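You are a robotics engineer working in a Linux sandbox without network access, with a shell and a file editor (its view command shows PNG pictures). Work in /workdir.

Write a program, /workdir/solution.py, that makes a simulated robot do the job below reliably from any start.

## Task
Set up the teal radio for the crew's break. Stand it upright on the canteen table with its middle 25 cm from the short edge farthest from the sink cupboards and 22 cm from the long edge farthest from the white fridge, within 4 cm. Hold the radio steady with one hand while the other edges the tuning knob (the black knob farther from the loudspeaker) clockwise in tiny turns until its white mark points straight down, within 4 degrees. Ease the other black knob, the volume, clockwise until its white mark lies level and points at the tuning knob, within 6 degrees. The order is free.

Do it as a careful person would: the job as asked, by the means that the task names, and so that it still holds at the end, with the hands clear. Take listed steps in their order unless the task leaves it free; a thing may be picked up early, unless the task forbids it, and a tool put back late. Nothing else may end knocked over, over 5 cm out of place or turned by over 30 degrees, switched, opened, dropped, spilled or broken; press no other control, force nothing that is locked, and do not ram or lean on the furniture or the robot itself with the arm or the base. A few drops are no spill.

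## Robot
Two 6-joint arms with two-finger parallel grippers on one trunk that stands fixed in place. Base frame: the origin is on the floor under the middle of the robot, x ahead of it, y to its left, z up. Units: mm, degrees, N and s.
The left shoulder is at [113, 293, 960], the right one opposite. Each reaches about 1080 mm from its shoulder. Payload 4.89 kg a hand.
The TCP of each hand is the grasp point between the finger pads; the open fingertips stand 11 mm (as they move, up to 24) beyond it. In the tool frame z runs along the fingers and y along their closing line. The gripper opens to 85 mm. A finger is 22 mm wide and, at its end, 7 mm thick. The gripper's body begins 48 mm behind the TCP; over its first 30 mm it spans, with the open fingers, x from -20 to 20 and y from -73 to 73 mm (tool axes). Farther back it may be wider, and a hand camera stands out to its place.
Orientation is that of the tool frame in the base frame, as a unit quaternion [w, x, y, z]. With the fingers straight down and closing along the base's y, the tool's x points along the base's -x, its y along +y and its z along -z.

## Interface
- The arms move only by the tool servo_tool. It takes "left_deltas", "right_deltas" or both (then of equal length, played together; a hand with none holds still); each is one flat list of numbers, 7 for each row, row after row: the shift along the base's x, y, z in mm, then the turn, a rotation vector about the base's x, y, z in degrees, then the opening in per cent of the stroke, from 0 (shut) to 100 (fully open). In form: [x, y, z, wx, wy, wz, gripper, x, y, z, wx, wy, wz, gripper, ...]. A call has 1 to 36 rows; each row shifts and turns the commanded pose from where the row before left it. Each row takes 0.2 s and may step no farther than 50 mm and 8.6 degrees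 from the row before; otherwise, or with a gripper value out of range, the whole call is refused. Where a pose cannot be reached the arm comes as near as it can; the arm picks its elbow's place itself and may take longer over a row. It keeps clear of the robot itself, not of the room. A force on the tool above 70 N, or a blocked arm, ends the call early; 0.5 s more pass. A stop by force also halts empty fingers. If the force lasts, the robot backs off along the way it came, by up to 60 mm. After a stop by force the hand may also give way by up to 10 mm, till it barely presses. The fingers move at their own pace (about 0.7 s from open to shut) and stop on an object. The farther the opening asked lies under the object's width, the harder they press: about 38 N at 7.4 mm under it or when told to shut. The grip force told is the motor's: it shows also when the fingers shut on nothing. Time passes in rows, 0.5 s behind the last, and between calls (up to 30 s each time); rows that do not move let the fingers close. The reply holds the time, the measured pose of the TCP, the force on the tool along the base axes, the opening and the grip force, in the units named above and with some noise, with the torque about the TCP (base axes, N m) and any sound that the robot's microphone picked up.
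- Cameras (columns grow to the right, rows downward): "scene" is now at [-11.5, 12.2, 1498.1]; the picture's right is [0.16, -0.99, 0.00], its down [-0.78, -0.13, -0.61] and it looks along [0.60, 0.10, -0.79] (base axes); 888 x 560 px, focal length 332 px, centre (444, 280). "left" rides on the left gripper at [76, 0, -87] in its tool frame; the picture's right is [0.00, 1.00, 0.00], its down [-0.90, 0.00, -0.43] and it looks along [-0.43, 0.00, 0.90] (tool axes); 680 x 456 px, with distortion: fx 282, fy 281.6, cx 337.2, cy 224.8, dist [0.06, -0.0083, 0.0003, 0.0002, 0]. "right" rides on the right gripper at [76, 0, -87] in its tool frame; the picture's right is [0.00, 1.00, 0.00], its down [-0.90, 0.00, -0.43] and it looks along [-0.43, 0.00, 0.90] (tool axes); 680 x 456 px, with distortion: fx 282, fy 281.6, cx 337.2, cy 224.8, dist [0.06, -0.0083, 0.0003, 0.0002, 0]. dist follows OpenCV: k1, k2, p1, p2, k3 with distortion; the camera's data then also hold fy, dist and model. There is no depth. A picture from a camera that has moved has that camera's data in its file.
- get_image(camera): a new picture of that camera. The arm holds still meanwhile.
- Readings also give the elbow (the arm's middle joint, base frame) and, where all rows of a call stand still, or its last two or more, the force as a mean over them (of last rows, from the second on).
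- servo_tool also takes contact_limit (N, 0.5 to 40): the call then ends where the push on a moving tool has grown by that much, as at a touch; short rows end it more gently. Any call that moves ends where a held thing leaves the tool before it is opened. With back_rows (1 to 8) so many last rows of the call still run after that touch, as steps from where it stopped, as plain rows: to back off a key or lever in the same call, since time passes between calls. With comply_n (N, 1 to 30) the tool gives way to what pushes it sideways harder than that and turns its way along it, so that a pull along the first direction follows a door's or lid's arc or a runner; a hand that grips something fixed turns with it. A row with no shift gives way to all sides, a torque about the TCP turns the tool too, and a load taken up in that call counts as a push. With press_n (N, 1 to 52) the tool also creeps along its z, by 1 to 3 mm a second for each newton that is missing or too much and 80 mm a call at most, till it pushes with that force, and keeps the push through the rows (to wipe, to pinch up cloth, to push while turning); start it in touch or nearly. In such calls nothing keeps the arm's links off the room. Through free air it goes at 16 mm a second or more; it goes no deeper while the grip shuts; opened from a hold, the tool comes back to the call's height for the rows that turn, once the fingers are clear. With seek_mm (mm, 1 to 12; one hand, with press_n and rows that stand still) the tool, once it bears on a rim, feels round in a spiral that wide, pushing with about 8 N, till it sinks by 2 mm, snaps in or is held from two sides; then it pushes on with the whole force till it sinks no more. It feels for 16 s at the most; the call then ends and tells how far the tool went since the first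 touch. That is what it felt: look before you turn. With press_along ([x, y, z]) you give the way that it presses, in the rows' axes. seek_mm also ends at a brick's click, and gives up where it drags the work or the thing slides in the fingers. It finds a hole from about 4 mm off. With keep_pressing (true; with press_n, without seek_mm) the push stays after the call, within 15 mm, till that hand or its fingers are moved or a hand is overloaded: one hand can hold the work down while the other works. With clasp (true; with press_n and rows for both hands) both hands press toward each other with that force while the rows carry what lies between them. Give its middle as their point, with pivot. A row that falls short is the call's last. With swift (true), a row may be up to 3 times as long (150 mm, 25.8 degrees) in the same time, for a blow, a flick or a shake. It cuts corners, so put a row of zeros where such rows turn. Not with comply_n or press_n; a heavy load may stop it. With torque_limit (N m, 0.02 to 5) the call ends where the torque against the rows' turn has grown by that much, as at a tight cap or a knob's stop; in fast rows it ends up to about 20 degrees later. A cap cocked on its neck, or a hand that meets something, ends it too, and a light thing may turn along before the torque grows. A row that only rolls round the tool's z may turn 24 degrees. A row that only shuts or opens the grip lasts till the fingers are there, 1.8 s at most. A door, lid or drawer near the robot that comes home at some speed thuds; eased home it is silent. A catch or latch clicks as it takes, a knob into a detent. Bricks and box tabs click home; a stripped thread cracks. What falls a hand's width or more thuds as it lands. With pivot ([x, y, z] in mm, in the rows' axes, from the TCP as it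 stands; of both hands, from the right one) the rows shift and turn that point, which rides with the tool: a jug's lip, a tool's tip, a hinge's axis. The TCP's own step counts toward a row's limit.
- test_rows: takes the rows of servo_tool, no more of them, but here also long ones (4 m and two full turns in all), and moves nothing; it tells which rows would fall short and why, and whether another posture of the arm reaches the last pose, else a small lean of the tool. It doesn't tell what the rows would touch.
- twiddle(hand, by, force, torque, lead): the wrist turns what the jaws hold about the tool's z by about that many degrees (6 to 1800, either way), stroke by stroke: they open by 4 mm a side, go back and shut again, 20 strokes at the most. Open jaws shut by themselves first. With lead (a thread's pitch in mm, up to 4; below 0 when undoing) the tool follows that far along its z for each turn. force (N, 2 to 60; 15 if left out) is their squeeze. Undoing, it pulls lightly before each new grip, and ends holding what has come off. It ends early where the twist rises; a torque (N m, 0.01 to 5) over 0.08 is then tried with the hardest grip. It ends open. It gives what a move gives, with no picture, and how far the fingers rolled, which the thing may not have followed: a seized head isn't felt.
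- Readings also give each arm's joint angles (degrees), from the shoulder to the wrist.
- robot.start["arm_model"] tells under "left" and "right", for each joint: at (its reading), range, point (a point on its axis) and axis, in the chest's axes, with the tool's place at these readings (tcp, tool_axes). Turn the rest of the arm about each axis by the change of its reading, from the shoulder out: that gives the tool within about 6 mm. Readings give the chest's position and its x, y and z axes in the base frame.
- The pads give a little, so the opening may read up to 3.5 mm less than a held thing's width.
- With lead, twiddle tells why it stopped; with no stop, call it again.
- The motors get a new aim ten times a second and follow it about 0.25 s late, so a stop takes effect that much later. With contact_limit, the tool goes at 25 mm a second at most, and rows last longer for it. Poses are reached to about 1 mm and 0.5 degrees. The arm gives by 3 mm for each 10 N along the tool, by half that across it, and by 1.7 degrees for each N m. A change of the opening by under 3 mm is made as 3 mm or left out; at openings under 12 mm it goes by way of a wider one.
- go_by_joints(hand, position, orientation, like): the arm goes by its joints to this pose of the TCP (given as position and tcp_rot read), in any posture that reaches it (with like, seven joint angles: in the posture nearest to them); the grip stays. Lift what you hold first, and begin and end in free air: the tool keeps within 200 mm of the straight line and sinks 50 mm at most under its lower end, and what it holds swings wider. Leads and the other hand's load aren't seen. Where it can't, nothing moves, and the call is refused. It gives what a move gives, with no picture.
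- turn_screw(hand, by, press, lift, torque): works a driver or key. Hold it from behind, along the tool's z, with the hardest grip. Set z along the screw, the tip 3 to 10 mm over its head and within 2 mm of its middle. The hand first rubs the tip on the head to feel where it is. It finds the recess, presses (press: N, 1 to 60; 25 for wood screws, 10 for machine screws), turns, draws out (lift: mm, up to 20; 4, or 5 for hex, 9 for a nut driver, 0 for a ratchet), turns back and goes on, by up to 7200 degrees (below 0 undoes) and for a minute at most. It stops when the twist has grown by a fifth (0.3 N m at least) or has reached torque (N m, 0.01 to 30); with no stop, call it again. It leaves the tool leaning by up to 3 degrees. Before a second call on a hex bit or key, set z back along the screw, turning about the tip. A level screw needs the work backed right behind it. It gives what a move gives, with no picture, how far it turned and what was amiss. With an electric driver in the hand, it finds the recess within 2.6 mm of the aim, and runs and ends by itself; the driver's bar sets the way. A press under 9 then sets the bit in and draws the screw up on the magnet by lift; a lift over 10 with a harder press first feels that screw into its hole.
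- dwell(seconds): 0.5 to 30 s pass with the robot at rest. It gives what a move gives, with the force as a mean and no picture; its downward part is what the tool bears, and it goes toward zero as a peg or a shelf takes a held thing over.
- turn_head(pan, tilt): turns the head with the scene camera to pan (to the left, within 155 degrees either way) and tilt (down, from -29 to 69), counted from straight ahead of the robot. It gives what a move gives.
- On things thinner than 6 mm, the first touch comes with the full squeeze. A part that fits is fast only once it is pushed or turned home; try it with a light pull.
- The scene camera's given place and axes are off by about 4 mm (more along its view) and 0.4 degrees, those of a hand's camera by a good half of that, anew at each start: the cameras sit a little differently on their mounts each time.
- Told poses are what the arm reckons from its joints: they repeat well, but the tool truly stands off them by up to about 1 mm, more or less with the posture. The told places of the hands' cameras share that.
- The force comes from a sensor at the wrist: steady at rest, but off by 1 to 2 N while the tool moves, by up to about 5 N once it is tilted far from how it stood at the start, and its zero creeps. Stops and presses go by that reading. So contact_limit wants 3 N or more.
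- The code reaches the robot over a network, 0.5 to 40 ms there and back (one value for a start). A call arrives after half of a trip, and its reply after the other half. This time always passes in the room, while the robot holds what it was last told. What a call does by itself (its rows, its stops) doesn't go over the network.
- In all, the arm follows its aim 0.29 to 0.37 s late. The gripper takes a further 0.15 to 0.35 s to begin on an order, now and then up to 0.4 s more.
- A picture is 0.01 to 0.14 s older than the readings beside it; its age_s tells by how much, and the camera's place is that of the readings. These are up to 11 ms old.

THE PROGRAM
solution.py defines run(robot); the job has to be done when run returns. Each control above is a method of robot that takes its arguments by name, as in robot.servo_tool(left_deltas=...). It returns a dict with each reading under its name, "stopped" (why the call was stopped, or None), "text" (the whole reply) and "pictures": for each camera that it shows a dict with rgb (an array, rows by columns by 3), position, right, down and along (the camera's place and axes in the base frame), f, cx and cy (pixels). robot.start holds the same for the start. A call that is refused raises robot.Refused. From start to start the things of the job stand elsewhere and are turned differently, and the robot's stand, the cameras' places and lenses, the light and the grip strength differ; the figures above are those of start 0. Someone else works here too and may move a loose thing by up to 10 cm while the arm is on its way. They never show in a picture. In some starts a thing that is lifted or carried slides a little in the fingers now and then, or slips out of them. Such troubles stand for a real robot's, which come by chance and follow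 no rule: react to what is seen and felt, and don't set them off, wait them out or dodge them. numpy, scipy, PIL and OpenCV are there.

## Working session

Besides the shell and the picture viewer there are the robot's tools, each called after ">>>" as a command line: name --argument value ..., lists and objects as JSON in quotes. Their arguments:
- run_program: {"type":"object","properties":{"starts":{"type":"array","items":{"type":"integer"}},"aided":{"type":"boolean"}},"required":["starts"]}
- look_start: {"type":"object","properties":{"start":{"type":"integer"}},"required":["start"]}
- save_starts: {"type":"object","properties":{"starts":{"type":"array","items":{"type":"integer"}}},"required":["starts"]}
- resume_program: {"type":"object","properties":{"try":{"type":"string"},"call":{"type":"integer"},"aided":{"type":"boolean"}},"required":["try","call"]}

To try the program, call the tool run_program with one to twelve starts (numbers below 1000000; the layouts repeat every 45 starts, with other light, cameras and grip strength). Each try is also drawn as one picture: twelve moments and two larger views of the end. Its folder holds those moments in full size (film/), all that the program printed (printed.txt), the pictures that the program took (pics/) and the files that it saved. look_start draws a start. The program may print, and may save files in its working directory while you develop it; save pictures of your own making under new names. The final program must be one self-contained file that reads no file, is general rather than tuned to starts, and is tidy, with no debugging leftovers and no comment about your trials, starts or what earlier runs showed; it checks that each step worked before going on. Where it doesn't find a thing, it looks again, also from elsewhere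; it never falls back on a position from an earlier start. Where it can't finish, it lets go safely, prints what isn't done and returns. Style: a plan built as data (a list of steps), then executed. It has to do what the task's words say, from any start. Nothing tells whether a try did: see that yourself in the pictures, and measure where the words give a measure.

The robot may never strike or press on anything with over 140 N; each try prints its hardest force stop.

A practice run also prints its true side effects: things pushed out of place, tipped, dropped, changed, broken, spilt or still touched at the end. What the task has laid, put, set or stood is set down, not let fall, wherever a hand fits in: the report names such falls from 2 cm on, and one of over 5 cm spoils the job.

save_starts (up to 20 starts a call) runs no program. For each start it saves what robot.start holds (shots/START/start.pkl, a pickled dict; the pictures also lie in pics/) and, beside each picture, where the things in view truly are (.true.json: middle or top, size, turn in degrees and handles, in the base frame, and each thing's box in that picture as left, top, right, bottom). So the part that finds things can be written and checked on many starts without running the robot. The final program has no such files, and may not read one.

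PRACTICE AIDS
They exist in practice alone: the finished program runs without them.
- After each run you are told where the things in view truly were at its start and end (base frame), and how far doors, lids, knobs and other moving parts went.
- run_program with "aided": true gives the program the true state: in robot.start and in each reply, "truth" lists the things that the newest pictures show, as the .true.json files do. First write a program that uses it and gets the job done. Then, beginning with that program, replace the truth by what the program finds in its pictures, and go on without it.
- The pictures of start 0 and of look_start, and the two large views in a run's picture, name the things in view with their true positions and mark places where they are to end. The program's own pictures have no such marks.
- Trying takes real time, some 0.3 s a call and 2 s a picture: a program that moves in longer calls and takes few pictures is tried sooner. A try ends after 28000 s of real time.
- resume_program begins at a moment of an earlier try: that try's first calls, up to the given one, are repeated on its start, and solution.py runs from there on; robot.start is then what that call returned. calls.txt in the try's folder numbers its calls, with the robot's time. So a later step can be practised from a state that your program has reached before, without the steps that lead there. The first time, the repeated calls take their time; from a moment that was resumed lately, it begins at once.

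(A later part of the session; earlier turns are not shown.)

```bash
cd /workdir; cat > /tmp/tab.py <<'E'
import json,pickle,numpy as np,glob
names=set()
for i in range(52):
    th={}
    for c in ('scene','left','right'):
        for t in json.load(open(f'shots/{i}/pics/000_{c}.true.json'))['things']: th.setdefault(t['name'],t)
    names|=set(th)
    s=pickle.load(open(f'shots/{i}/start.pkl','rb'))
    r=th.get('radio'); T=th.get('canteen table top')
    a=np.radians(T['yaw']); u=np.array([np.cos(a),np.sin(a)]); v=np.array([-u[1],u[0]])
    c=np.array(T['top'][:2])-u*T['size'][0]/2-v*T['size'][1]/2
    g=c+250*u+220*v
    def loc(p): d=np.array(p[:2])-c; return np.round([d@u,d@v]).astype(int).tolist()
    sb=th.get('spray bottle'); cl=th.get('dish cloth')
    print(i,'T',T['top'][2],T['size'],T['yaw'],'cor',c.round(),'g',g.round(),'R',r['centre'],r['size'],r['yaw'],r['tilt'],loc(r['centre']),'sb',sb and loc(sb['centre']),'cl',cl and loc(cl['centre']),s['head pan, tilt'],s['pictures']['scene']['f'],s['pictures']['left']['f'])
print(names)
for i in (3,10):
  for t in json.load(open(f'shots/{i}/pics/000_scene.true.json'))['things']:
    if 'radio' in t['name'] or 'knob' in t['name']: print(t)
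E
python3 /tmp/tab.py
```

```text
0 T 731.0 [1084.0, 634.0] -40.0 cor [365. 164.] g [698. 171.] R [772.0, 217.0, 827.0] [260.0, 86.0, 192.0] 97.0 0 [277, 303] sb [91, 550] cl [492, 191] [9.3, 52.4] 331.6 282.0
1 T 739.0 [1084.0, 634.0] -51.0 cor [322.  76.] g [650.  20.] R [676.0, 154.0, 835.0] [260.0, 86.0, 192.0] -3.0 0 [162, 325] sb [93, 554] cl [490, 192] [-0.2, 52.6] 366.4 282.0
2 T 729.0 [1084.0, 634.0] -39.0 cor [317. 167.] g [650. 180.] R [722.0, 233.0, 825.0] [260.0, 86.0, 192.0] 20.0 0 [273, 306] sb [93, 553] cl [490, 192] [0.7, 52.9] 373.0 282.0
3 T 730.0 [1084.0, 634.0] -42.0 cor [308. 104.] g [641. 100.] R [891.0, 294.0, 826.0] [260.0, 86.0, 192.0] -80.0 0 [306, 531] sb [93, 554] cl [490, 192] [19.0, 56.8] 379.5 282.0
4 T 737.0 [1084.0, 634.0] -39.0 cor [344. 149.] g [677. 162.] R [945.0, 319.0, 833.0] [260.0, 86.0, 192.0] 87.0 0 [360, 510] sb [91, 550] cl [491, 191] [3.1, 45.8] 360.5 282.0
5 T 730.0 [1084.0, 634.0] -43.0 cor [329. 108.] g [662.  98.] R [903.0, 274.0, 826.0] [260.0, 86.0, 192.0] -121.0 0 [306, 513] sb [91, 550] cl [491, 191] [2.7, 53.5] 340.4 282.0
6 T 727.0 [1084.0, 634.0] -88.0 cor [ 348. -168.] g [ 577. -411.] R [822.0, -561.0, 823.0] [260.0, 86.0, 192.0] 6.0 0 [409, 460] sb [91, 550] cl [491, 191] [-33.7, 47.9] 340.0 282.0
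7 T 732.0 [1084.0, 634.0] -41.0 cor [301. 101.] g [634. 103.] R [584.0, 215.0, 828.0] [260.0, 86.0, 192.0] 154.0 0 [139, 271] sb [93, 553] cl [490, 191] [11.7, 50.0] 460.1 282.0
8 T 726.0 [1084.0, 634.0] -40.0 cor [329. 109.] g [662. 116.] R [810.0, 309.0, 822.0] [260.0, 86.0, 192.0] 41.0 0 [240, 463] sb [93, 554] cl [491, 192] [23.9, 54.1] 412.1 282.0
9 T 730.0 [1084.0, 634.0] -40.0 cor [307. 110.] g [640. 117.] R [650.0, 298.0, 826.0] [260.0, 86.0, 192.0] 174.0 0 [142, 365] sb [92, 553] cl [490, 192] [13.7, 45.6] 425.9 282.0
10 T 735.0 [1084.0, 634.0] -50.0 cor [300.  65.] g [629.  15.] R [751.0, 56.0, 831.0] [260.0, 86.0, 192.0] -92.0 0 [297, 340] sb [91, 550] cl [491, 191] [9.4, 53.0] 412.6 282.0
11 T 740.0 [1084.0, 634.0] -38.0 cor [374. 138.] g [706. 157.] R [732.0, 250.0, 836.0] [260.0, 86.0, 192.0] -52.0 0 [213, 309] sb [93, 555] cl [490, 192] [30.9, 55.6] 387.0 282.0
12 T 734.0 [1084.0, 634.0] -39.0 cor [352. 160.] g [685. 173.] R [748.0, 321.0, 830.0] [260.0, 86.0, 192.0] -5.0 0 [206, 374] sb [94, 555] cl [489, 192] [16.6, 53.5] 352.7 282.0
13 T 740.0 [1084.0, 634.0] -50.0 cor [393.  64.] g [722.  14.] R [840.0, 200.0, 836.0] [260.0, 86.0, 192.0] -55.0 0 [184, 430] sb [93, 554] cl [490, 192] [1.5, 53.8] 398.4 282.0
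14 T 735.0 [1084.0, 634.0] -41.0 cor [382. 116.] g [715. 118.] R [886.0, 182.0, 831.0] [260.0, 86.0, 192.0] 142.0 0 [337, 380] sb [94, 555] cl [489, 192] [24.8, 51.0] 361.4 282.0
15 T 727.0 [1084.0, 634.0] -95.0 cor [ 264. -203.] g [ 462. -472.] R [556.0, -418.0, 823.0] [260.0, 86.0, 192.0] 145.0 0 [188, 309] sb [93, 553] cl [491, 191] [-42.4, 45.9] 429.7 282.0
16 T 739.0 [1084.0, 634.0] -46.0 cor [376. 106.] g [708.  79.] R [848.0, 225.0, 835.0] [260.0, 86.0, 192.0] -57.0 0 [242, 422] sb [91, 550] cl None [12.9, 45.2] 401.2 282.0
17 T 733.0 [1084.0, 634.0] -45.0 cor [311.  74.] g [643.  53.] R [896.0, 260.0, 829.0] [260.0, 86.0, 192.0] -167.0 0 [282, 545] sb [93, 554] cl [490, 192] [1.8, 42.3] 343.2 282.0
18 T 730.0 [1084.0, 634.0] -43.0 cor [353.  97.] g [686.  87.] R [720.0, 223.0, 826.0] [260.0, 86.0, 192.0] -95.0 0 [182, 342] sb [93, 555] cl [490, 192] [32.3, 46.2] 360.7 282.0
19 T 730.0 [1084.0, 634.0] -42.0 cor [332. 103.] g [665.  99.] R [905.0, 278.0, 826.0] [260.0, 86.0, 192.0] 153.0 0 [309, 513] sb [93, 554] cl [491, 192] [17.0, 48.1] 356.4 282.0
20 T 722.0 [1084.0, 634.0] -44.0 cor [338. 140.] g [671. 125.] R [754.0, 231.0, 818.0] [260.0, 86.0, 192.0] 7.0 0 [236, 354] sb [91, 551] cl [490, 192] [10.4, 42.9] 382.1 282.0
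21 T 723.0 [1084.0, 634.0] 50.0 cor [ 923. -414.] g [916. -81.] R [793.0, 40.0, 819.0] [260.0, 86.0, 192.0] 161.0 0 [264, 392] sb [92, 553] cl None [17.6, 49.6] 461.1 282.0
22 T 730.0 [1084.0, 634.0] -46.0 cor [363.  88.] g [695.  61.] R [695.0, 189.0, 826.0] [260.0, 86.0, 192.0] -177.0 0 [157, 309] sb [94, 555] cl [490, 192] [-0.6, 47.8] 391.4 282.0
23 T 739.0 [1084.0, 634.0] -97.0 cor [ 268. -215.] g [ 456. -490.] R [543.0, -493.0, 835.0] [260.0, 86.0, 192.0] 148.0 0 [242, 306] sb None cl [491, 191] [-26.7, 47.4] 397.3 282.0
24 T 730.0 [1084.0, 634.0] -49.0 cor [315.  64.] g [645.  20.] R [705.0, 146.0, 826.0] [260.0, 86.0, 192.0] -42.0 0 [194, 348] sb [90, 548] cl [491, 192] [16.5, 52.4] 451.8 282.0
25 T 726.0 [1084.0, 634.0] -42.0 cor [333. 136.] g [666. 132.] R [671.0, 261.0, 822.0] [260.0, 86.0, 192.0] 111.0 0 [168, 319] sb [91, 550] cl [491, 192] [11.2, 47.6] 435.5 282.0
26 T 722.0 [1084.0, 634.0] -44.0 cor [322.  73.] g [655.  58.] R [814.0, 193.0, 818.0] [260.0, 86.0, 192.0] -34.0 0 [271, 428] sb [92, 551] cl [491, 191] [9.4, 50.9] 389.4 282.0
27 T 731.0 [1084.0, 634.0] -38.0 cor [312. 157.] g [644. 176.] R [628.0, 324.0, 827.0] [260.0, 86.0, 192.0] 164.0 0 [146, 326] sb [92, 553] cl [489, 191] [15.4, 44.1] 372.7 282.0
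28 T 737.0 [1084.0, 634.0] -40.0 cor [335. 129.] g [668. 136.] R [905.0, 295.0, 833.0] [260.0, 86.0, 192.0] -156.0 0 [330, 494] sb [92, 550] cl [491, 191] [26.9, 45.7] 401.3 282.0
29 T 730.0 [1084.0, 634.0] -38.0 cor [332. 142.] g [664. 161.] R [659.0, 333.0, 826.0] [260.0, 86.0, 192.0] -166.0 0 [140, 352] sb [93, 554] cl [490, 192] [24.5, 49.9] 343.9 282.0
30 T 734.0 [1084.0, 634.0] -97.0 cor [ 323. -206.] g [ 511. -481.] R [881.0, -605.0, 830.0] [260.0, 86.0, 192.0] -92.0 0 [328, 602] sb None cl [491, 192] [-19.8, 49.9] 435.8 282.0
31 T 723.0 [1084.0, 634.0] -40.0 cor [374. 137.] g [707. 144.] R [788.0, 232.0, 819.0] [260.0, 86.0, 192.0] -53.0 0 [256, 339] sb [92, 552] cl [491, 192] [20.8, 55.8] 348.4 282.0
32 T 721.0 [1084.0, 634.0] -45.0 cor [299.  99.] g [631.  78.] R [625.0, 220.0, 817.0] [260.0, 86.0, 192.0] -87.0 0 [145, 316] sb [90, 548] cl [492, 190] [20.7, 54.3] 335.3 282.0
33 T 737.0 [1084.0, 634.0] -39.0 cor [333. 124.] g [666. 137.] R [969.0, 283.0, 833.0] [260.0, 86.0, 192.0] -138.0 0 [394, 524] sb [92, 551] cl [490, 192] [18.1, 53.4] 459.0 282.0
34 T 731.0 [1084.0, 634.0] -87.0 cor [ 284. -163.] g [ 517. -401.] R [636.0, -360.0, 827.0] [260.0, 86.0, 192.0] -126.0 0 [215, 341] sb [93, 553] cl [490, 192] [-10.0, 55.1] 445.0 282.0
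35 T 727.0 [1084.0, 634.0] -41.0 cor [382. 134.] g [715. 136.] R [931.0, 296.0, 823.0] [260.0, 86.0, 192.0] -18.0 0 [308, 482] sb [90, 548] cl [491, 191] [13.1, 55.6] 343.6 282.0
36 T 728.0 [1084.0, 634.0] -45.0 cor [329.  80.] g [661.  59.] R [704.0, 124.0, 824.0] [260.0, 86.0, 192.0] 133.0 0 [234, 296] sb [92, 550] cl [492, 192] [3.2, 46.5] 397.7 282.0
37 T 722.0 [1084.0, 634.0] -48.0 cor [312.  57.] g [643.  18.] R [869.0, 225.0, 818.0] [260.0, 86.0, 192.0] 53.0 0 [248, 527] sb [93, 555] cl [489, 191] [10.4, 48.9] 360.1 282.0
38 T 736.0 [1084.0, 634.0] -87.0 cor [ 274. -170.] g [ 507. -408.] R [479.0, -515.0, 832.0] [260.0, 86.0, 192.0] 173.0 0 [355, 187] sb [93, 553] cl [490, 193] [-44.1, 52.6] 340.6 282.0
39 T 723.0 [1084.0, 634.0] -48.0 cor [294.  54.] g [625.  15.] R [695.0, 78.0, 819.0] [260.0, 86.0, 192.0] 128.0 0 [250, 314] sb [93, 555] cl [489, 192] [5.8, 57.5] 402.4 282.0
40 T 725.0 [1084.0, 634.0] -48.0 cor [311.  60.] g [642.  21.] R [748.0, 162.0, 821.0] [260.0, 86.0, 192.0] 144.0 0 [217, 393] sb [92, 553] cl [490, 192] [27.7, 46.7] 448.9 282.0
41 T 732.0 [1084.0, 634.0] -5.0 cor [203. 251.] g [472. 449.] R [516.0, 593.0, 828.0] [260.0, 86.0, 192.0] 127.0 0 [282, 367] sb [92, 553] cl [491, 192] [47.1, 48.9] 443.2 282.0
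42 T 728.0 [1084.0, 634.0] 46.0 cor [1027. -569.] g [1042. -236.] R [854.0, 63.0, 824.0] [260.0, 86.0, 192.0] 26.0 0 [335, 563] sb [93, 553] cl None [10.6, 49.1] 449.1 282.0
43 T 737.0 [1084.0, 634.0] -50.0 cor [331.  74.] g [660.  24.] R [687.0, 118.0, 833.0] [260.0, 86.0, 192.0] 11.0 0 [196, 301] sb [93, 553] cl [489, 192] [-0.6, 49.1] 394.5 282.0
44 T 731.0 [1084.0, 634.0] -91.0 cor [ 259. -178.] g [ 474. -431.] R [697.0, -435.0, 827.0] [260.0, 86.0, 192.0] 86.0 0 [250, 443] sb [94, 555] cl [489, 192] [-39.5, 48.2] 359.6 282.0
45 T 731.0 [1084.0, 634.0] -40.0 cor [365. 164.] g [698. 171.] R [772.0, 217.0, 827.0] [260.0, 86.0, 192.0] 97.0 0 [277, 303] sb [91, 550] cl [492, 191] [-4.0, 43.7] 389.9 282.0
46 T 739.0 [1084.0, 634.0] -51.0 cor [322.  76.] g [650.  20.] R [676.0, 154.0, 835.0] [260.0, 86.0, 192.0] -3.0 0 [162, 325] sb [93, 554] cl [490, 192] [11.7, 44.0] 396.9 282.0
47 T 729.0 [1084.0, 634.0] -39.0 cor [317. 167.] g [650. 180.] R [722.0, 233.0, 825.0] [260.0, 86.0, 192.0] 20.0 0 [273, 306] sb [93, 553] cl [490, 192] [14.6, 49.7] 425.5 282.0
48 T 730.0 [1084.0, 634.0] -42.0 cor [308. 104.] g [641. 100.] R [891.0, 294.0, 826.0] [260.0, 86.0, 192.0] -80.0 0 [306, 531] sb [93, 554] cl [490, 192] [11.4, 49.6] 421.2 282.0
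49 T 737.0 [1084.0, 634.0] -39.0 cor [344. 149.] g [677. 162.] R [945.0, 319.0, 833.0] [260.0, 86.0, 192.0] 87.0 0 [360, 510] sb [91, 550] cl [491, 191] [-5.4, 49.5] 405.3 282.0
50 T 730.0 [1084.0, 634.0] -43.0 cor [329. 108.] g [662.  98.] R [903.0, 273.0, 826.0] [260.0, 86.0, 192.0] -121.0 0 [307, 512] sb [91, 550] cl [491, 191] [30.8, 59.3] 375.9 282.0
51 T 727.0 [1084.0, 634.0] -88.0 cor [ 348. -168.] g [ 577. -411.] R [822.0, -561.0, 823.0] [260.0, 86.0, 192.0] 6.0 0 [409, 460] sb None cl [491, 191] [-12.7, 54.8] 418.4 282.0
{'radio volume knob', 'radio tuning knob', 'spray bottle', 'tumbler', 'mug', 'bread roll', 'dish cloth', 'canteen table top', 'side plate', 'teaspoon', 'spray bottle trigger', 'radio'}
{'name': 'radio', 'centre': [891.0, 294.0, 826.0], 'size': [260.0, 86.0, 192.0], 'yaw': -80.0, 'tilt': 0, 'foot_top_z': [730.0, 922.0], 'handles': [[891.0, 294.0, 914.0]], 'box': [416, 97, 512, 169]}
{'name': 'radio tuning knob', 'centre': [857.0, 188.0, 786.0], 'handles': [[855.0, 187.0, 786.0]], 'moves': 'turns', 'axis': [0.99, 0.17, 0.0], 'pivot': [865.0, 189.0, 786.0], 'now': 140.0, 'shut_open': [0.0, 270.0], 'box': [490, 153, 501, 164]}
{'name': 'radio volume knob', 'centre': [849.0, 234.0, 786.0], 'handles': [[847.0, 234.0, 786.0]], 'moves': 'turns', 'axis': [0.99, 0.17, 0.0], 'pivot': [857.0, 235.0, 786.0], 'now': 40.0, 'shut_open': [0.0, 270.0], 'box': [474, 151, 484, 162]}
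{'name': 'radio', 'centre': [751.0, 56.0, 831.0], 'size': [260.0, 86.0, 192.0], 'yaw': -92.0, 'tilt': 0, 'foot_top_z': [735.0, 927.0], 'handles': [[751.0, 56.0, 919.0]], 'box': [426, 155, 540, 235]}
{'name': 'radio tuning knob', 'centre': [696.0, -42.0, 791.0], 'handles': [[695.0, -42.0, 791.0]], 'moves': 'turns', 'axis': [1.0, -0.03, 0.0], 'pivot': [705.0, -42.0, 791.0], 'now': 140.0, 'shut_open': [0.0, 270.0], 'box': [513, 219, 525, 231]}
{'name': 'radio volume knob', 'centre': [698.0, 5.0, 791.0], 'handles': [[696.0, 5.0, 791.0]], 'moves': 'turns', 'axis': [1.0, -0.03, 0.0], 'pivot': [706.0, 5.0, 791.0], 'now': 40.0, 'shut_open': [0.0, 270.0], 'box': [493, 216, 505, 228]}
```

```bash
cd /workdir; cat > /tmp/mont.py <<'E'
import sys
from PIL import Image
def mont(files,out,cols=2,scale=1):
    ims=[Image.open(f).convert('RGB') for f in files]
    w=max(i.width for i in ims);h=max(i.height for i in ims)
    rows=(len(ims)+cols-1)//cols
    im=Image.new('RGB',(w*cols,h*rows))
    for i,m in enumerate(ims): im.paste(m,((i%cols)*w,(i//cols)*h))
    if scale!=1: im=im.resize((int(im.width*scale),int(im.height*scale)),Image.LANCZOS)
    im.save(out)
if __name__=='__main__':
    mont(sys.argv[4:],sys.argv[1],int(sys.argv[2]),float(sys.argv[3]))
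E
python3 /tmp/mont.py /tmp/a.png 2 1 shots/{21,42,41,30}/pics/000_scene.png;python3 /tmp/mont.py /tmp/b.png 2 1 shots/{15,23,38,44}/pics/000_scene.png
```

```text
(no output)
```

View /tmp/a.png

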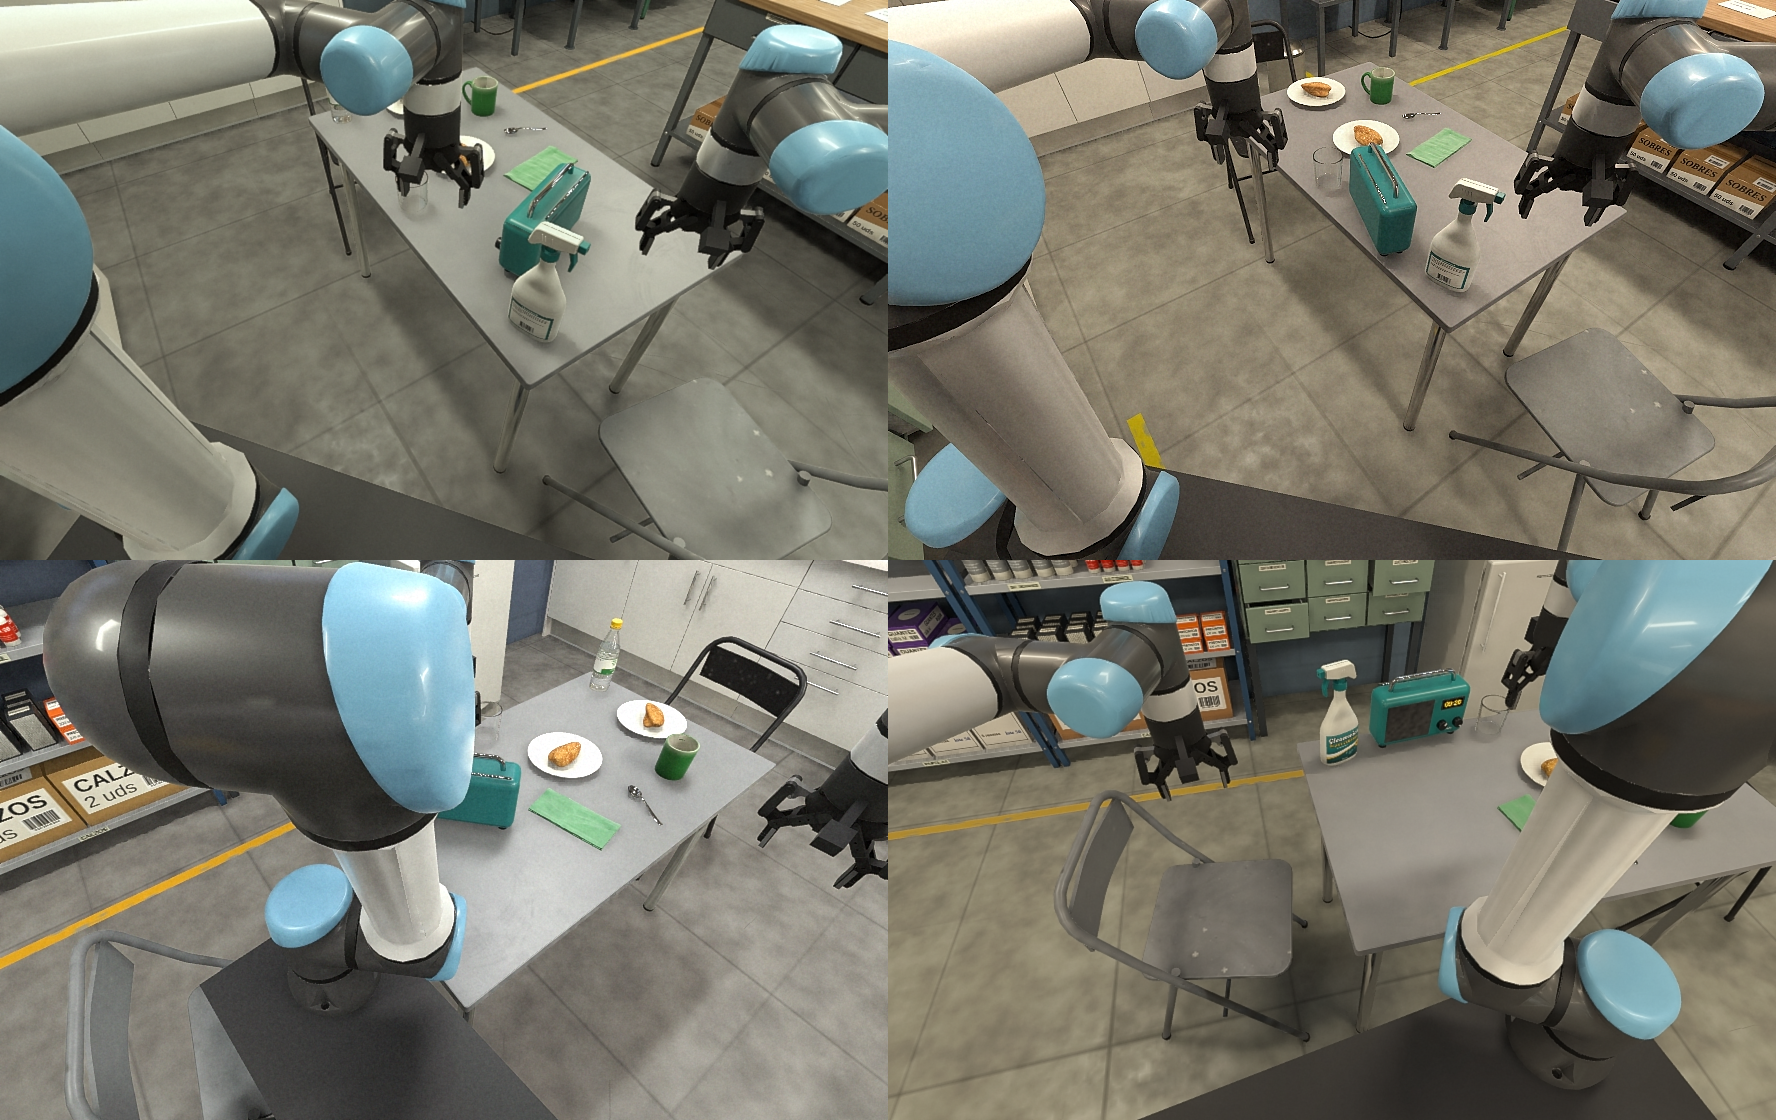

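View /tmp/b.png

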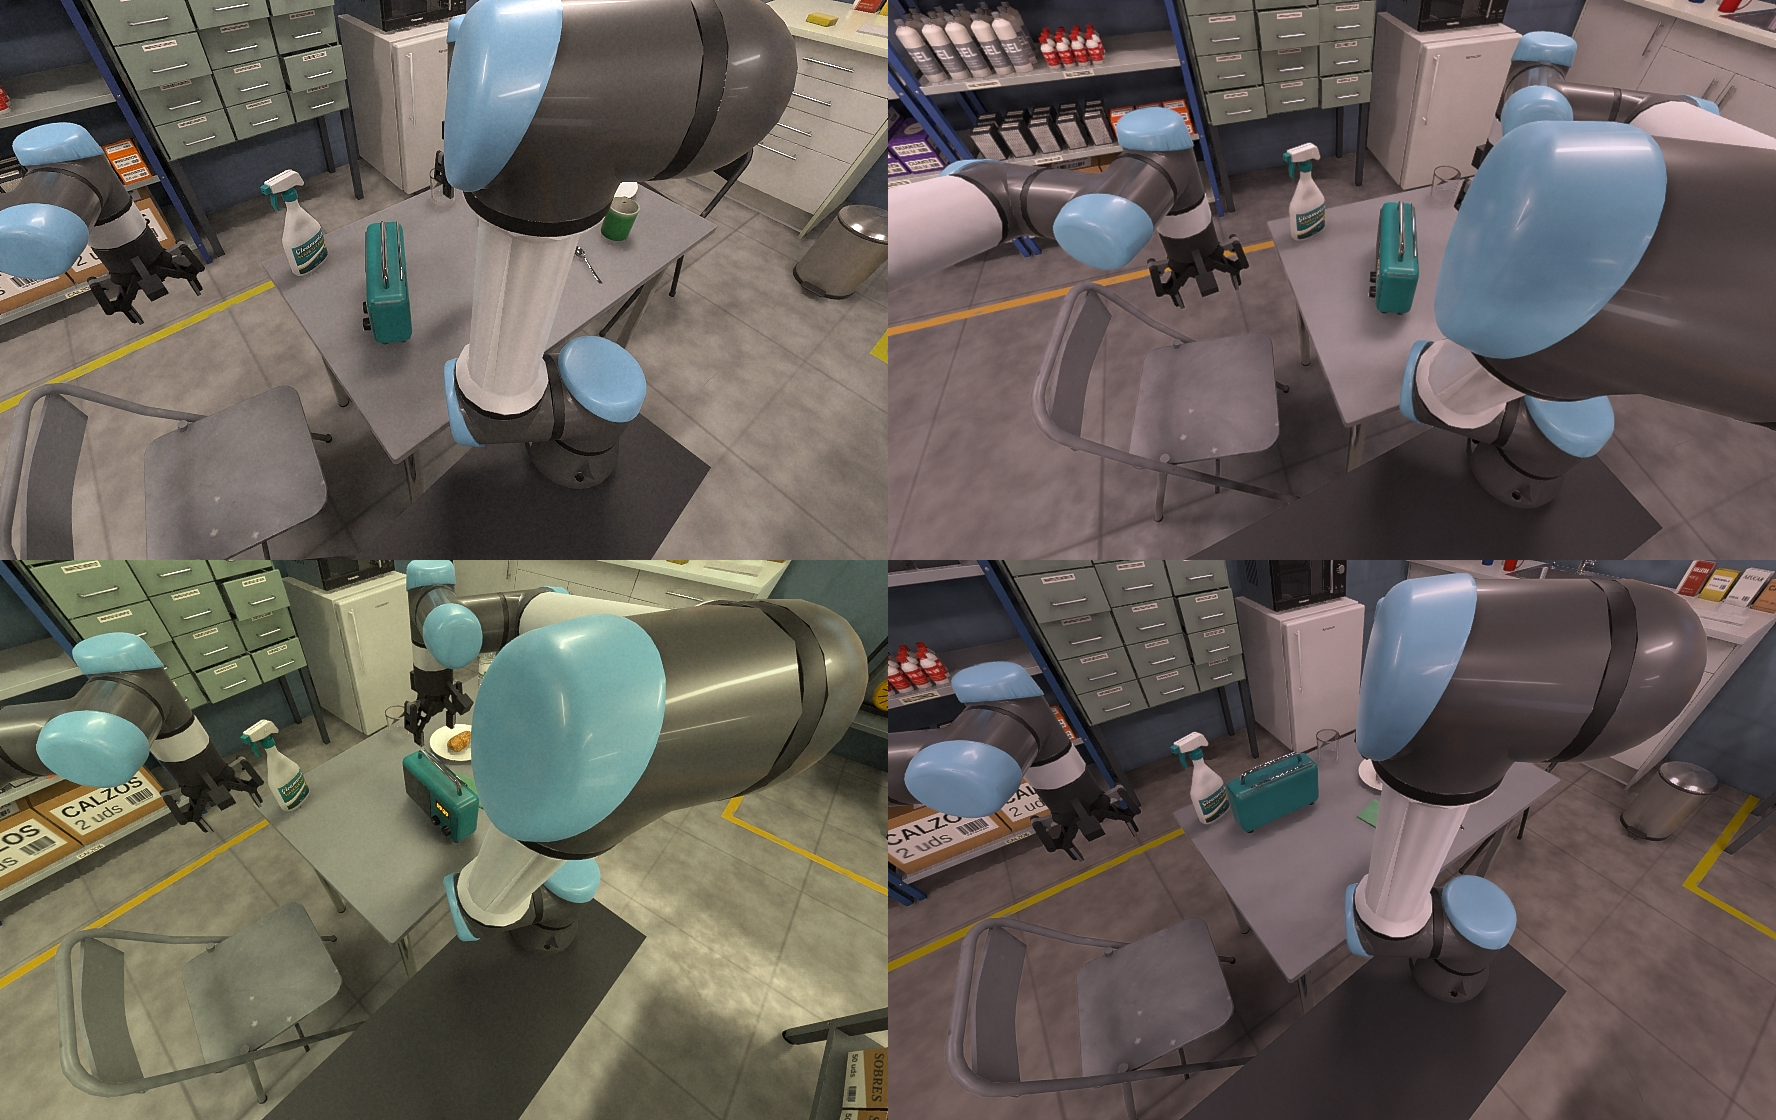

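>>> look_start --start 21

```text
clock: 0.0
left_position: [521.0, 205.7, 1046.5]
left_tcp_rot: [0.0, 0.0, 1.0, 0.0]
left_wrist_force: [0.0, 0.0, 0.0]
left_torque: [0.0, 0.0, 0.0]
left_grip_width: 85.1
left_gripper_force: 0.0
left_joint angles: [9.6, 1.4, 0.0, 102.8, 104.3, 90.0, 9.6]
left_elbow: [69.1, 411.0, 1385.0]
right_position: [536.4, -161.7, 1017.0]
right_tcp_rot: [0.0, 0.0, 1.0, 0.0]
right_wrist_force: [0.0, 0.0, 0.0]
right_torque: [0.0, 0.0, 0.0]
right_grip_width: 85.1
right_gripper_force: 0.1
right_joint angles: [14.1, 7.2, 0.0, 101.1, 108.3, 90.0, 14.1]
right_elbow: [110.1, -400.0, 1382.1]
chest position: [0.2, 0.0, 960.2]
chest axes: [[1.0, 0.0, 0.0], [0.0, 1.0, 0.0], [0.0, 0.0, 1.0]]
head pan, tilt: [17.6, 49.6]
pictures: runs/004_start21/pics/000_scene.png, runs/004_start21/pics/000_right.png, runs/004_start21/pics/000_left.png
```

```bash
cd /workdir; python3 /tmp/mont.py /tmp/a.png 2 1 runs/004_start21/pics/000_{scene,left,right}.png; python3 -c "
from PIL import Image
im=Image.open('shots/10/pics/000_scene.png').crop((400,130,570,250)).resize((1190,840),Image.BICUBIC); im.save('/tmp/b.png')"
```

```text
(no output)
```

View /tmp/a.png

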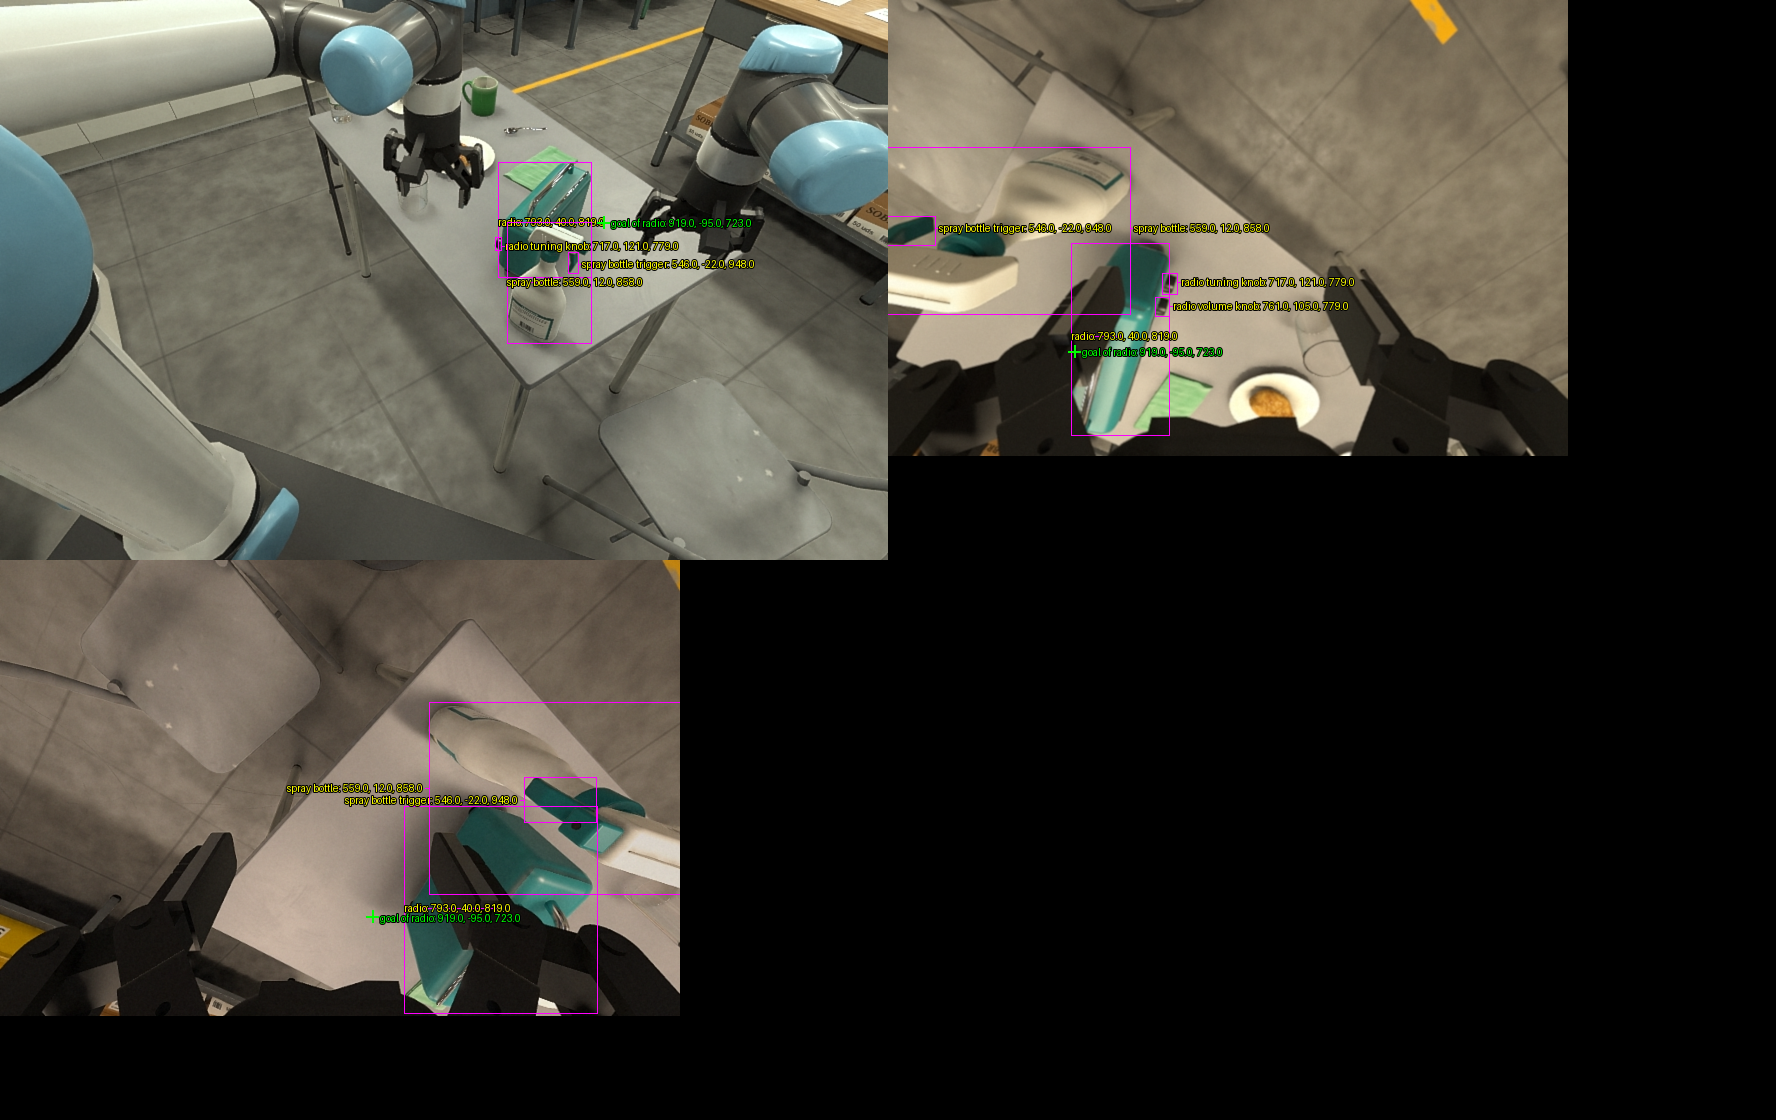

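View /tmp/b.png

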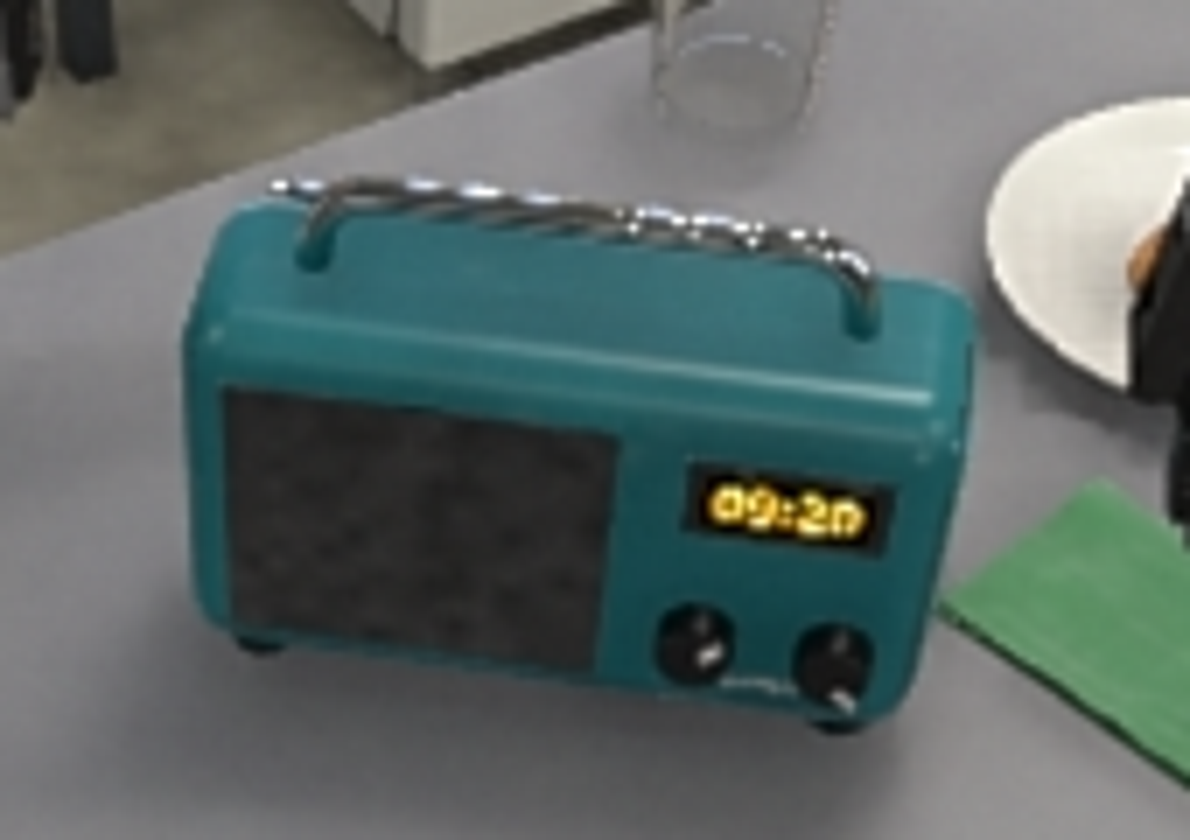

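```bash
cd /workdir; cat > /tmp/tab2.py <<'E'
import json,pickle,numpy as np,glob
seen={}
for i in range(52):
    th={}
    for c in ('scene','left','right'):
        for t in json.load(open(f'shots/{i}/pics/000_{c}.true.json'))['things']: th.setdefault(t['name'],t)
    s=pickle.load(open(f'shots/{i}/start.pkl','rb'))
    r=th.get('radio'); T=th.get('canteen table top')
    a=np.radians(T['yaw']); u=np.array([np.cos(a),np.sin(a)]); v=np.array([-u[1],u[0]])
    c=np.array(T['top'][:2])-u*T['size'][0]/2-v*T['size'][1]/2
    def loc(p): d=np.array(p[:2])-c; return np.round([d@u,d@v]).astype(int).tolist()
    for n in ('tumbler','mug','bread roll','side plate','teaspoon'):
        if n in th: seen.setdefault(n,[]).append((i,loc(th[n]['centre']),th[n].get('size')))
    a=np.radians(r['yaw']); ru=np.array([np.cos(a),np.sin(a),0]); rv=np.array([-ru[1],ru[0],0])
    for n in ('radio tuning knob','radio volume knob'):
        if n in th:
            k=th[n]; f=lambda p:np.round([(np.array(p)-r['centre'])@ru,(np.array(p)-r['centre'])@rv,p[2]-T['top'][2]]).tolist()
            seen.setdefault(n,[]).append((i,k['now'],f(k['centre']),f(k['pivot']),f(k['handles'][0])))
    seen.setdefault('handle',[]).append(np.round([(np.array(r['handles'][0])-r['centre'])@ru,(np.array(r['handles'][0])-r['centre'])@rv]).tolist())
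    seen.setdefault('hands',[]).append((s['left_position'],s['right_position']))
    seen.setdefault('cam',[]).append(s['pictures']['scene']['position'].tolist())
for k,v in seen.items():
    if k in('hands','cam','handle'): v=np.array(v); print(k,v.min(0).tolist(),v.max(0).tolist()); continue
    print(k,v[:4])
    if 'knob' in k: print([x[1] for x in v])
E
python3 /tmp/tab2.py
```

```text
handle [0.0, 0.0] [0.0, 0.0]
hands [[415.1, -101.9, 965.0], [393.6, -638.8, 966.8]] [[661.4, 615.4, 1063.7], [688.8, 89.4, 1073.7]]
cam [-32.3, -55.0, 1489.2] [-1.8, 57.8, 1512.1]
radio tuning knob [(1, 140.0, [99.0, -51.0, 56.0], [99.0, -42.0, 56.0], [99.0, -52.0, 56.0]), (3, 140.0, [98.0, -52.0, 56.0], [99.0, -44.0, 56.0], [99.0, -54.0, 56.0]), (5, 140.0, [99.0, -52.0, 56.0], [99.0, -43.0, 56.0], [100.0, -53.0, 56.0]), (7, 140.0, [99.0, -51.0, 56.0], [99.0, -43.0, 56.0], [99.0, -53.0, 56.0])]
[140.0, 140.0, 140.0, 140.0, 140.0, 140.0, 140.0, 140.0, 140.0, 140.0, 140.0, 140.0, 140.0, 140.0, 140.0, 140.0, 140.0, 140.0, 140.0, 140.0, 140.0, 140.0, 140.0, 140.0, 140.0, 140.0, 140.0, 140.0, 140.0, 140.0, 140.0, 140.0, 140.0, 140.0, 140.0, 140.0, 140.0, 140.0, 140.0, 140.0, 140.0]
radio volume knob [(1, 40.0, [53.0, -51.0, 56.0], [52.0, -42.0, 56.0], [53.0, -52.0, 56.0]), (3, 40.0, [52.0, -52.0, 56.0], [52.0, -44.0, 56.0], [51.0, -54.0, 56.0]), (5, 40.0, [52.0, -52.0, 56.0], [53.0, -43.0, 56.0], [53.0, -52.0, 56.0]), (7, 40.0, [53.0, -51.0, 56.0], [52.0, -43.0, 56.0], [52.0, -52.0, 56.0])]
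[40.0, 40.0, 40.0, 40.0, 40.0, 40.0, 40.0, 40.0, 40.0, 40.0, 40.0, 40.0, 40.0, 40.0, 40.0, 40.0, 40.0, 40.0, 40.0, 40.0, 40.0, 40.0, 40.0, 40.0, 40.0, 40.0, 40.0, 40.0, 40.0, 40.0, 40.0, 40.0, 40.0, 40.0, 40.0, 40.0]
teaspoon [(4, [663, 112], [134.0, 28.0, 15.0]), (6, [663, 113], [133.0, 27.0, 14.0]), (15, [662, 112], [139.0, 28.0, 13.0]), (17, [662, 111], [138.0, 28.0, 14.0])]
tumbler [(15, [543, 572], [80.0, 78.0, 92.0]), (44, [544, 572], [80.0, 78.0, 92.0])]
bread roll [(15, [638, 359], None), (23, [637, 359], None), (30, [638, 359], None), (34, [637, 358], None)]
side plate [(15, [642, 362], [215.0, 212.0, 21.0]), (30, [642, 363], [204.0, 201.0, 20.0]), (34, [642, 362], [194.0, 191.0, 22.0]), (43, [641, 362], [193.0, 190.0, 19.0])]
mug [(34, [842, 162], [116.0, 78.0, 95.0]), (43, [841, 161], [116.0, 78.0, 95.0])]
```

```bash
mkdir -p /workdir/dev && cd /workdir/dev && cat > kin0.py <<'E'
import numpy as np, cv2, pickle, time
from scipy.spatial.transform import Rotation as Rot
UP=np.array([0,0,1.0])
def unit(v): v=np.asarray(v,float); return v/np.linalg.norm(v,axis=-1,keepdims=True)
def heading(a): a=np.radians(a); return np.array([np.cos(a),np.sin(a),0.0])
def turn(axis,deg): return Rot.from_rotvec(unit(axis)*np.radians(deg)).as_matrix()
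def frame(x,z):
    z=unit(z); x=unit(x-z*(x@z)); return np.column_stack([x,np.cross(z,x),z])
def quat(R): x,y,z,w=Rot.from_matrix(R).as_quat(); return [float(w),float(x),float(y),float(z)]
def mat(q): return Rot.from_quat([q[1],q[2],q[3],q[0]]).as_matrix()
def wrap(a): return (a+180)%360-180
class Arm:
    def __init__(s,start,hand):
        m=start['arm_model'][hand]; s.hand=hand
        P=np.array(m['point'])+start['chest position']; s.base=P[0]
        s.side=1.0 if hand=='right' else -1.0
        s.lim=np.array(m['range'])[[0,1,3,4,5,6]]
        n=np.array(m['axis'][1]); inner=n*s.side
        s.sh=(P[1]-P[0])@inner; s.el=(P[3]-P[0])@inner; s.off=(P[5]-P[0])@inner
        fl=lambda v:np.linalg.norm(v-n*(v@n))
        s.a=fl(P[3]-P[1]); s.b=fl(P[4]-P[3]); s.d5=abs((P[6]-P[5])@np.array(m['axis'][5]))
        s.tool=abs((np.array(m['tcp'])+start['chest position']-P[5])@np.array(m['tool_axes'][2]))
    def axes(s,q0):
        h=np.radians(q0*s.side); r=np.stack([np.cos(h),np.sin(h),0*h],-1); n=np.stack([-np.sin(h),np.cos(h),0*h],-1)
        return r,n*s.side
    def fk(s,q):
        q=np.asarray(q,float); r,m=s.axes(q[...,0]); a=np.radians(q)
        d=lambda t:r*np.sin(t)[...,None]+UP*np.cos(t)[...,None]
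        e=s.base+s.a*d(a[...,1]); w1=e+s.b*d(a[...,1]+a[...,2]); phi=a[...,1]+a[...,2]-a[...,3]+np.pi/2
        w2=w1+m*s.off; k=d(phi); wc=w2+s.d5*k
        z=m*np.cos(a[...,4:5])+d(phi+np.pi/2)*np.sin(a[...,4:5])
        t=a[...,5:6]*s.side; x=-k*np.cos(t)+np.cross(z,-k)*np.sin(t)
        return dict(e=e,w1=w1,w2=w2,wc=wc,p=wc+s.tool*z,R=np.stack([x,np.cross(z,x),z],-1))
    def ik(s,p,R,flip):
        z=R[...,2]; wc=p-s.tool*z-s.base; rho=np.hypot(wc[...,0],wc[...,1])
        h=np.arctan2(wc[...,1],wc[...,0])-s.side*np.arcsin(np.clip(s.off/rho,-1,1)); q0=np.degrees(h)*s.side
        r,m=s.axes(q0); zr=(z*r).sum(-1); q5=flip*np.arccos(np.clip((z*m).sum(-1),-1,1))
        phi=np.arctan2(flip*zr,flip*z[...,2])-np.pi/2
        k=r*np.sin(phi)[...,None]+UP*np.cos(phi)[...,None]
        w=wc-s.d5*k; wr=(w*r).sum(-1); L=np.hypot(wr,w[...,2])
        c=(L*L-s.a**2-s.b**2)/(2*s.a*s.b); q3=np.arccos(np.clip(c,-1,1))
        q1=np.arctan2(wr,w[...,2])-np.arctan2(s.b*np.sin(q3),s.a+s.b*np.cos(q3))
        q4=(np.degrees(q1+q3-phi)+90+76)%360-76
        x=R[...,0]; q6=np.arctan2((x*np.cross(z,-k)).sum(-1),(x*-k).sum(-1))*s.side
        q=np.stack([q0,np.degrees(q1),np.degrees(q3),q4,np.degrees(q5),np.degrees(q6)],-1)
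        return q,np.abs(c)<1
E
python3 - <<'E'
import sys; sys.path.insert(0,'/workdir/dev')
from kin0 import *
for i in (0,6,21):
  st=pickle.load(open(f'/workdir/shots/{i}/start.pkl','rb'))
  for h in ('left','right'):
    A=Arm(st,h); q=np.array(st[h+'_joint angles'])[[0,1,3,4,5,6]]; f=A.fk(q)
    print(A.sh,A.el,A.off,A.a,A.b,A.d5,A.tool)
    print(f['p'].round(1),st[h+'_position'],np.round(quat(f['R']),3),A.ik(f['p'],f['R'],1)[0].round(1),q)
E
```

```text
137.98785999999998 7.006120000000014 134.00306000000003 424.99594843104654 392.0069129611018 100.02328000000001 242.01412000000002
[584.  493.1 986.7] [584.0, 492.6, 986.3] [ 0.  0.  1. -0.] [-22.6   6.9 106.1 113.   90.  -22.6] [-22.6   6.9 106.1 113.   90.  -22.6]
137.97363 7.013159999999984 133.9757 425.0324690953265 391.97684213871287 99.98710000000004 242.06796000000003
[ 556.1  -67.1 1011.8] [556.3, -67.2, 1012.4] [-0.001 -0.     1.    -0.   ] [ 22.7  16.3  90.6 106.8  90.   22.7] [ 22.7  16.3  90.6 106.8  90.   22.7]
137.98435 7.030859999999981 134.01001 424.95054652155517 392.0739830541752 99.92624 242.0530799999999
[ 550.8 -102.2  966.5] [551.1, -101.9, 966.5] [ 0.  0.  1. -0.] [ 36.   32.4  73.9 106.3  90.   36. ] [ 36.   32.4  73.9 106.3  90.   36. ]
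138.02910999999997 6.9720099999999965 134.02044000000004 425.0380238267216 392.00184468160796 99.94572 241.96900999999997
[ 430.5 -542.5  971.8] [430.1, -541.9, 971.6] [ 0.001 -0.     1.    -0.001] [-38.4 -12.4 126.7 114.4  90.  -38.4] [-38.4 -12.4 126.7 114.4  90.  -38.4]
137.95396 7.001889999999988 134.04208 425.0348505716402 391.993403937637 100.03542000000009 241.98228
[ 521.8  206.  1047.1] [521.0, 205.7, 1046.5] [ 0.001  0.     1.    -0.   ] [  9.6   1.4 102.8 104.3  90.    9.6] [  9.6   1.4 102.8 104.3  90.    9.6]
137.97877000000003 6.9613799999999895 133.97958 425.0173096164563 392.0227512018168 100.03625000000005 242.0024499999999
[ 537.2 -162.  1016.8] [536.4, -161.7, 1017.0] [ 0. -0.  1.  0.] [ 14.1   7.2 101.1 108.3  90.   14.1] [ 14.1   7.2 101.1 108.3  90.   14.1]
```

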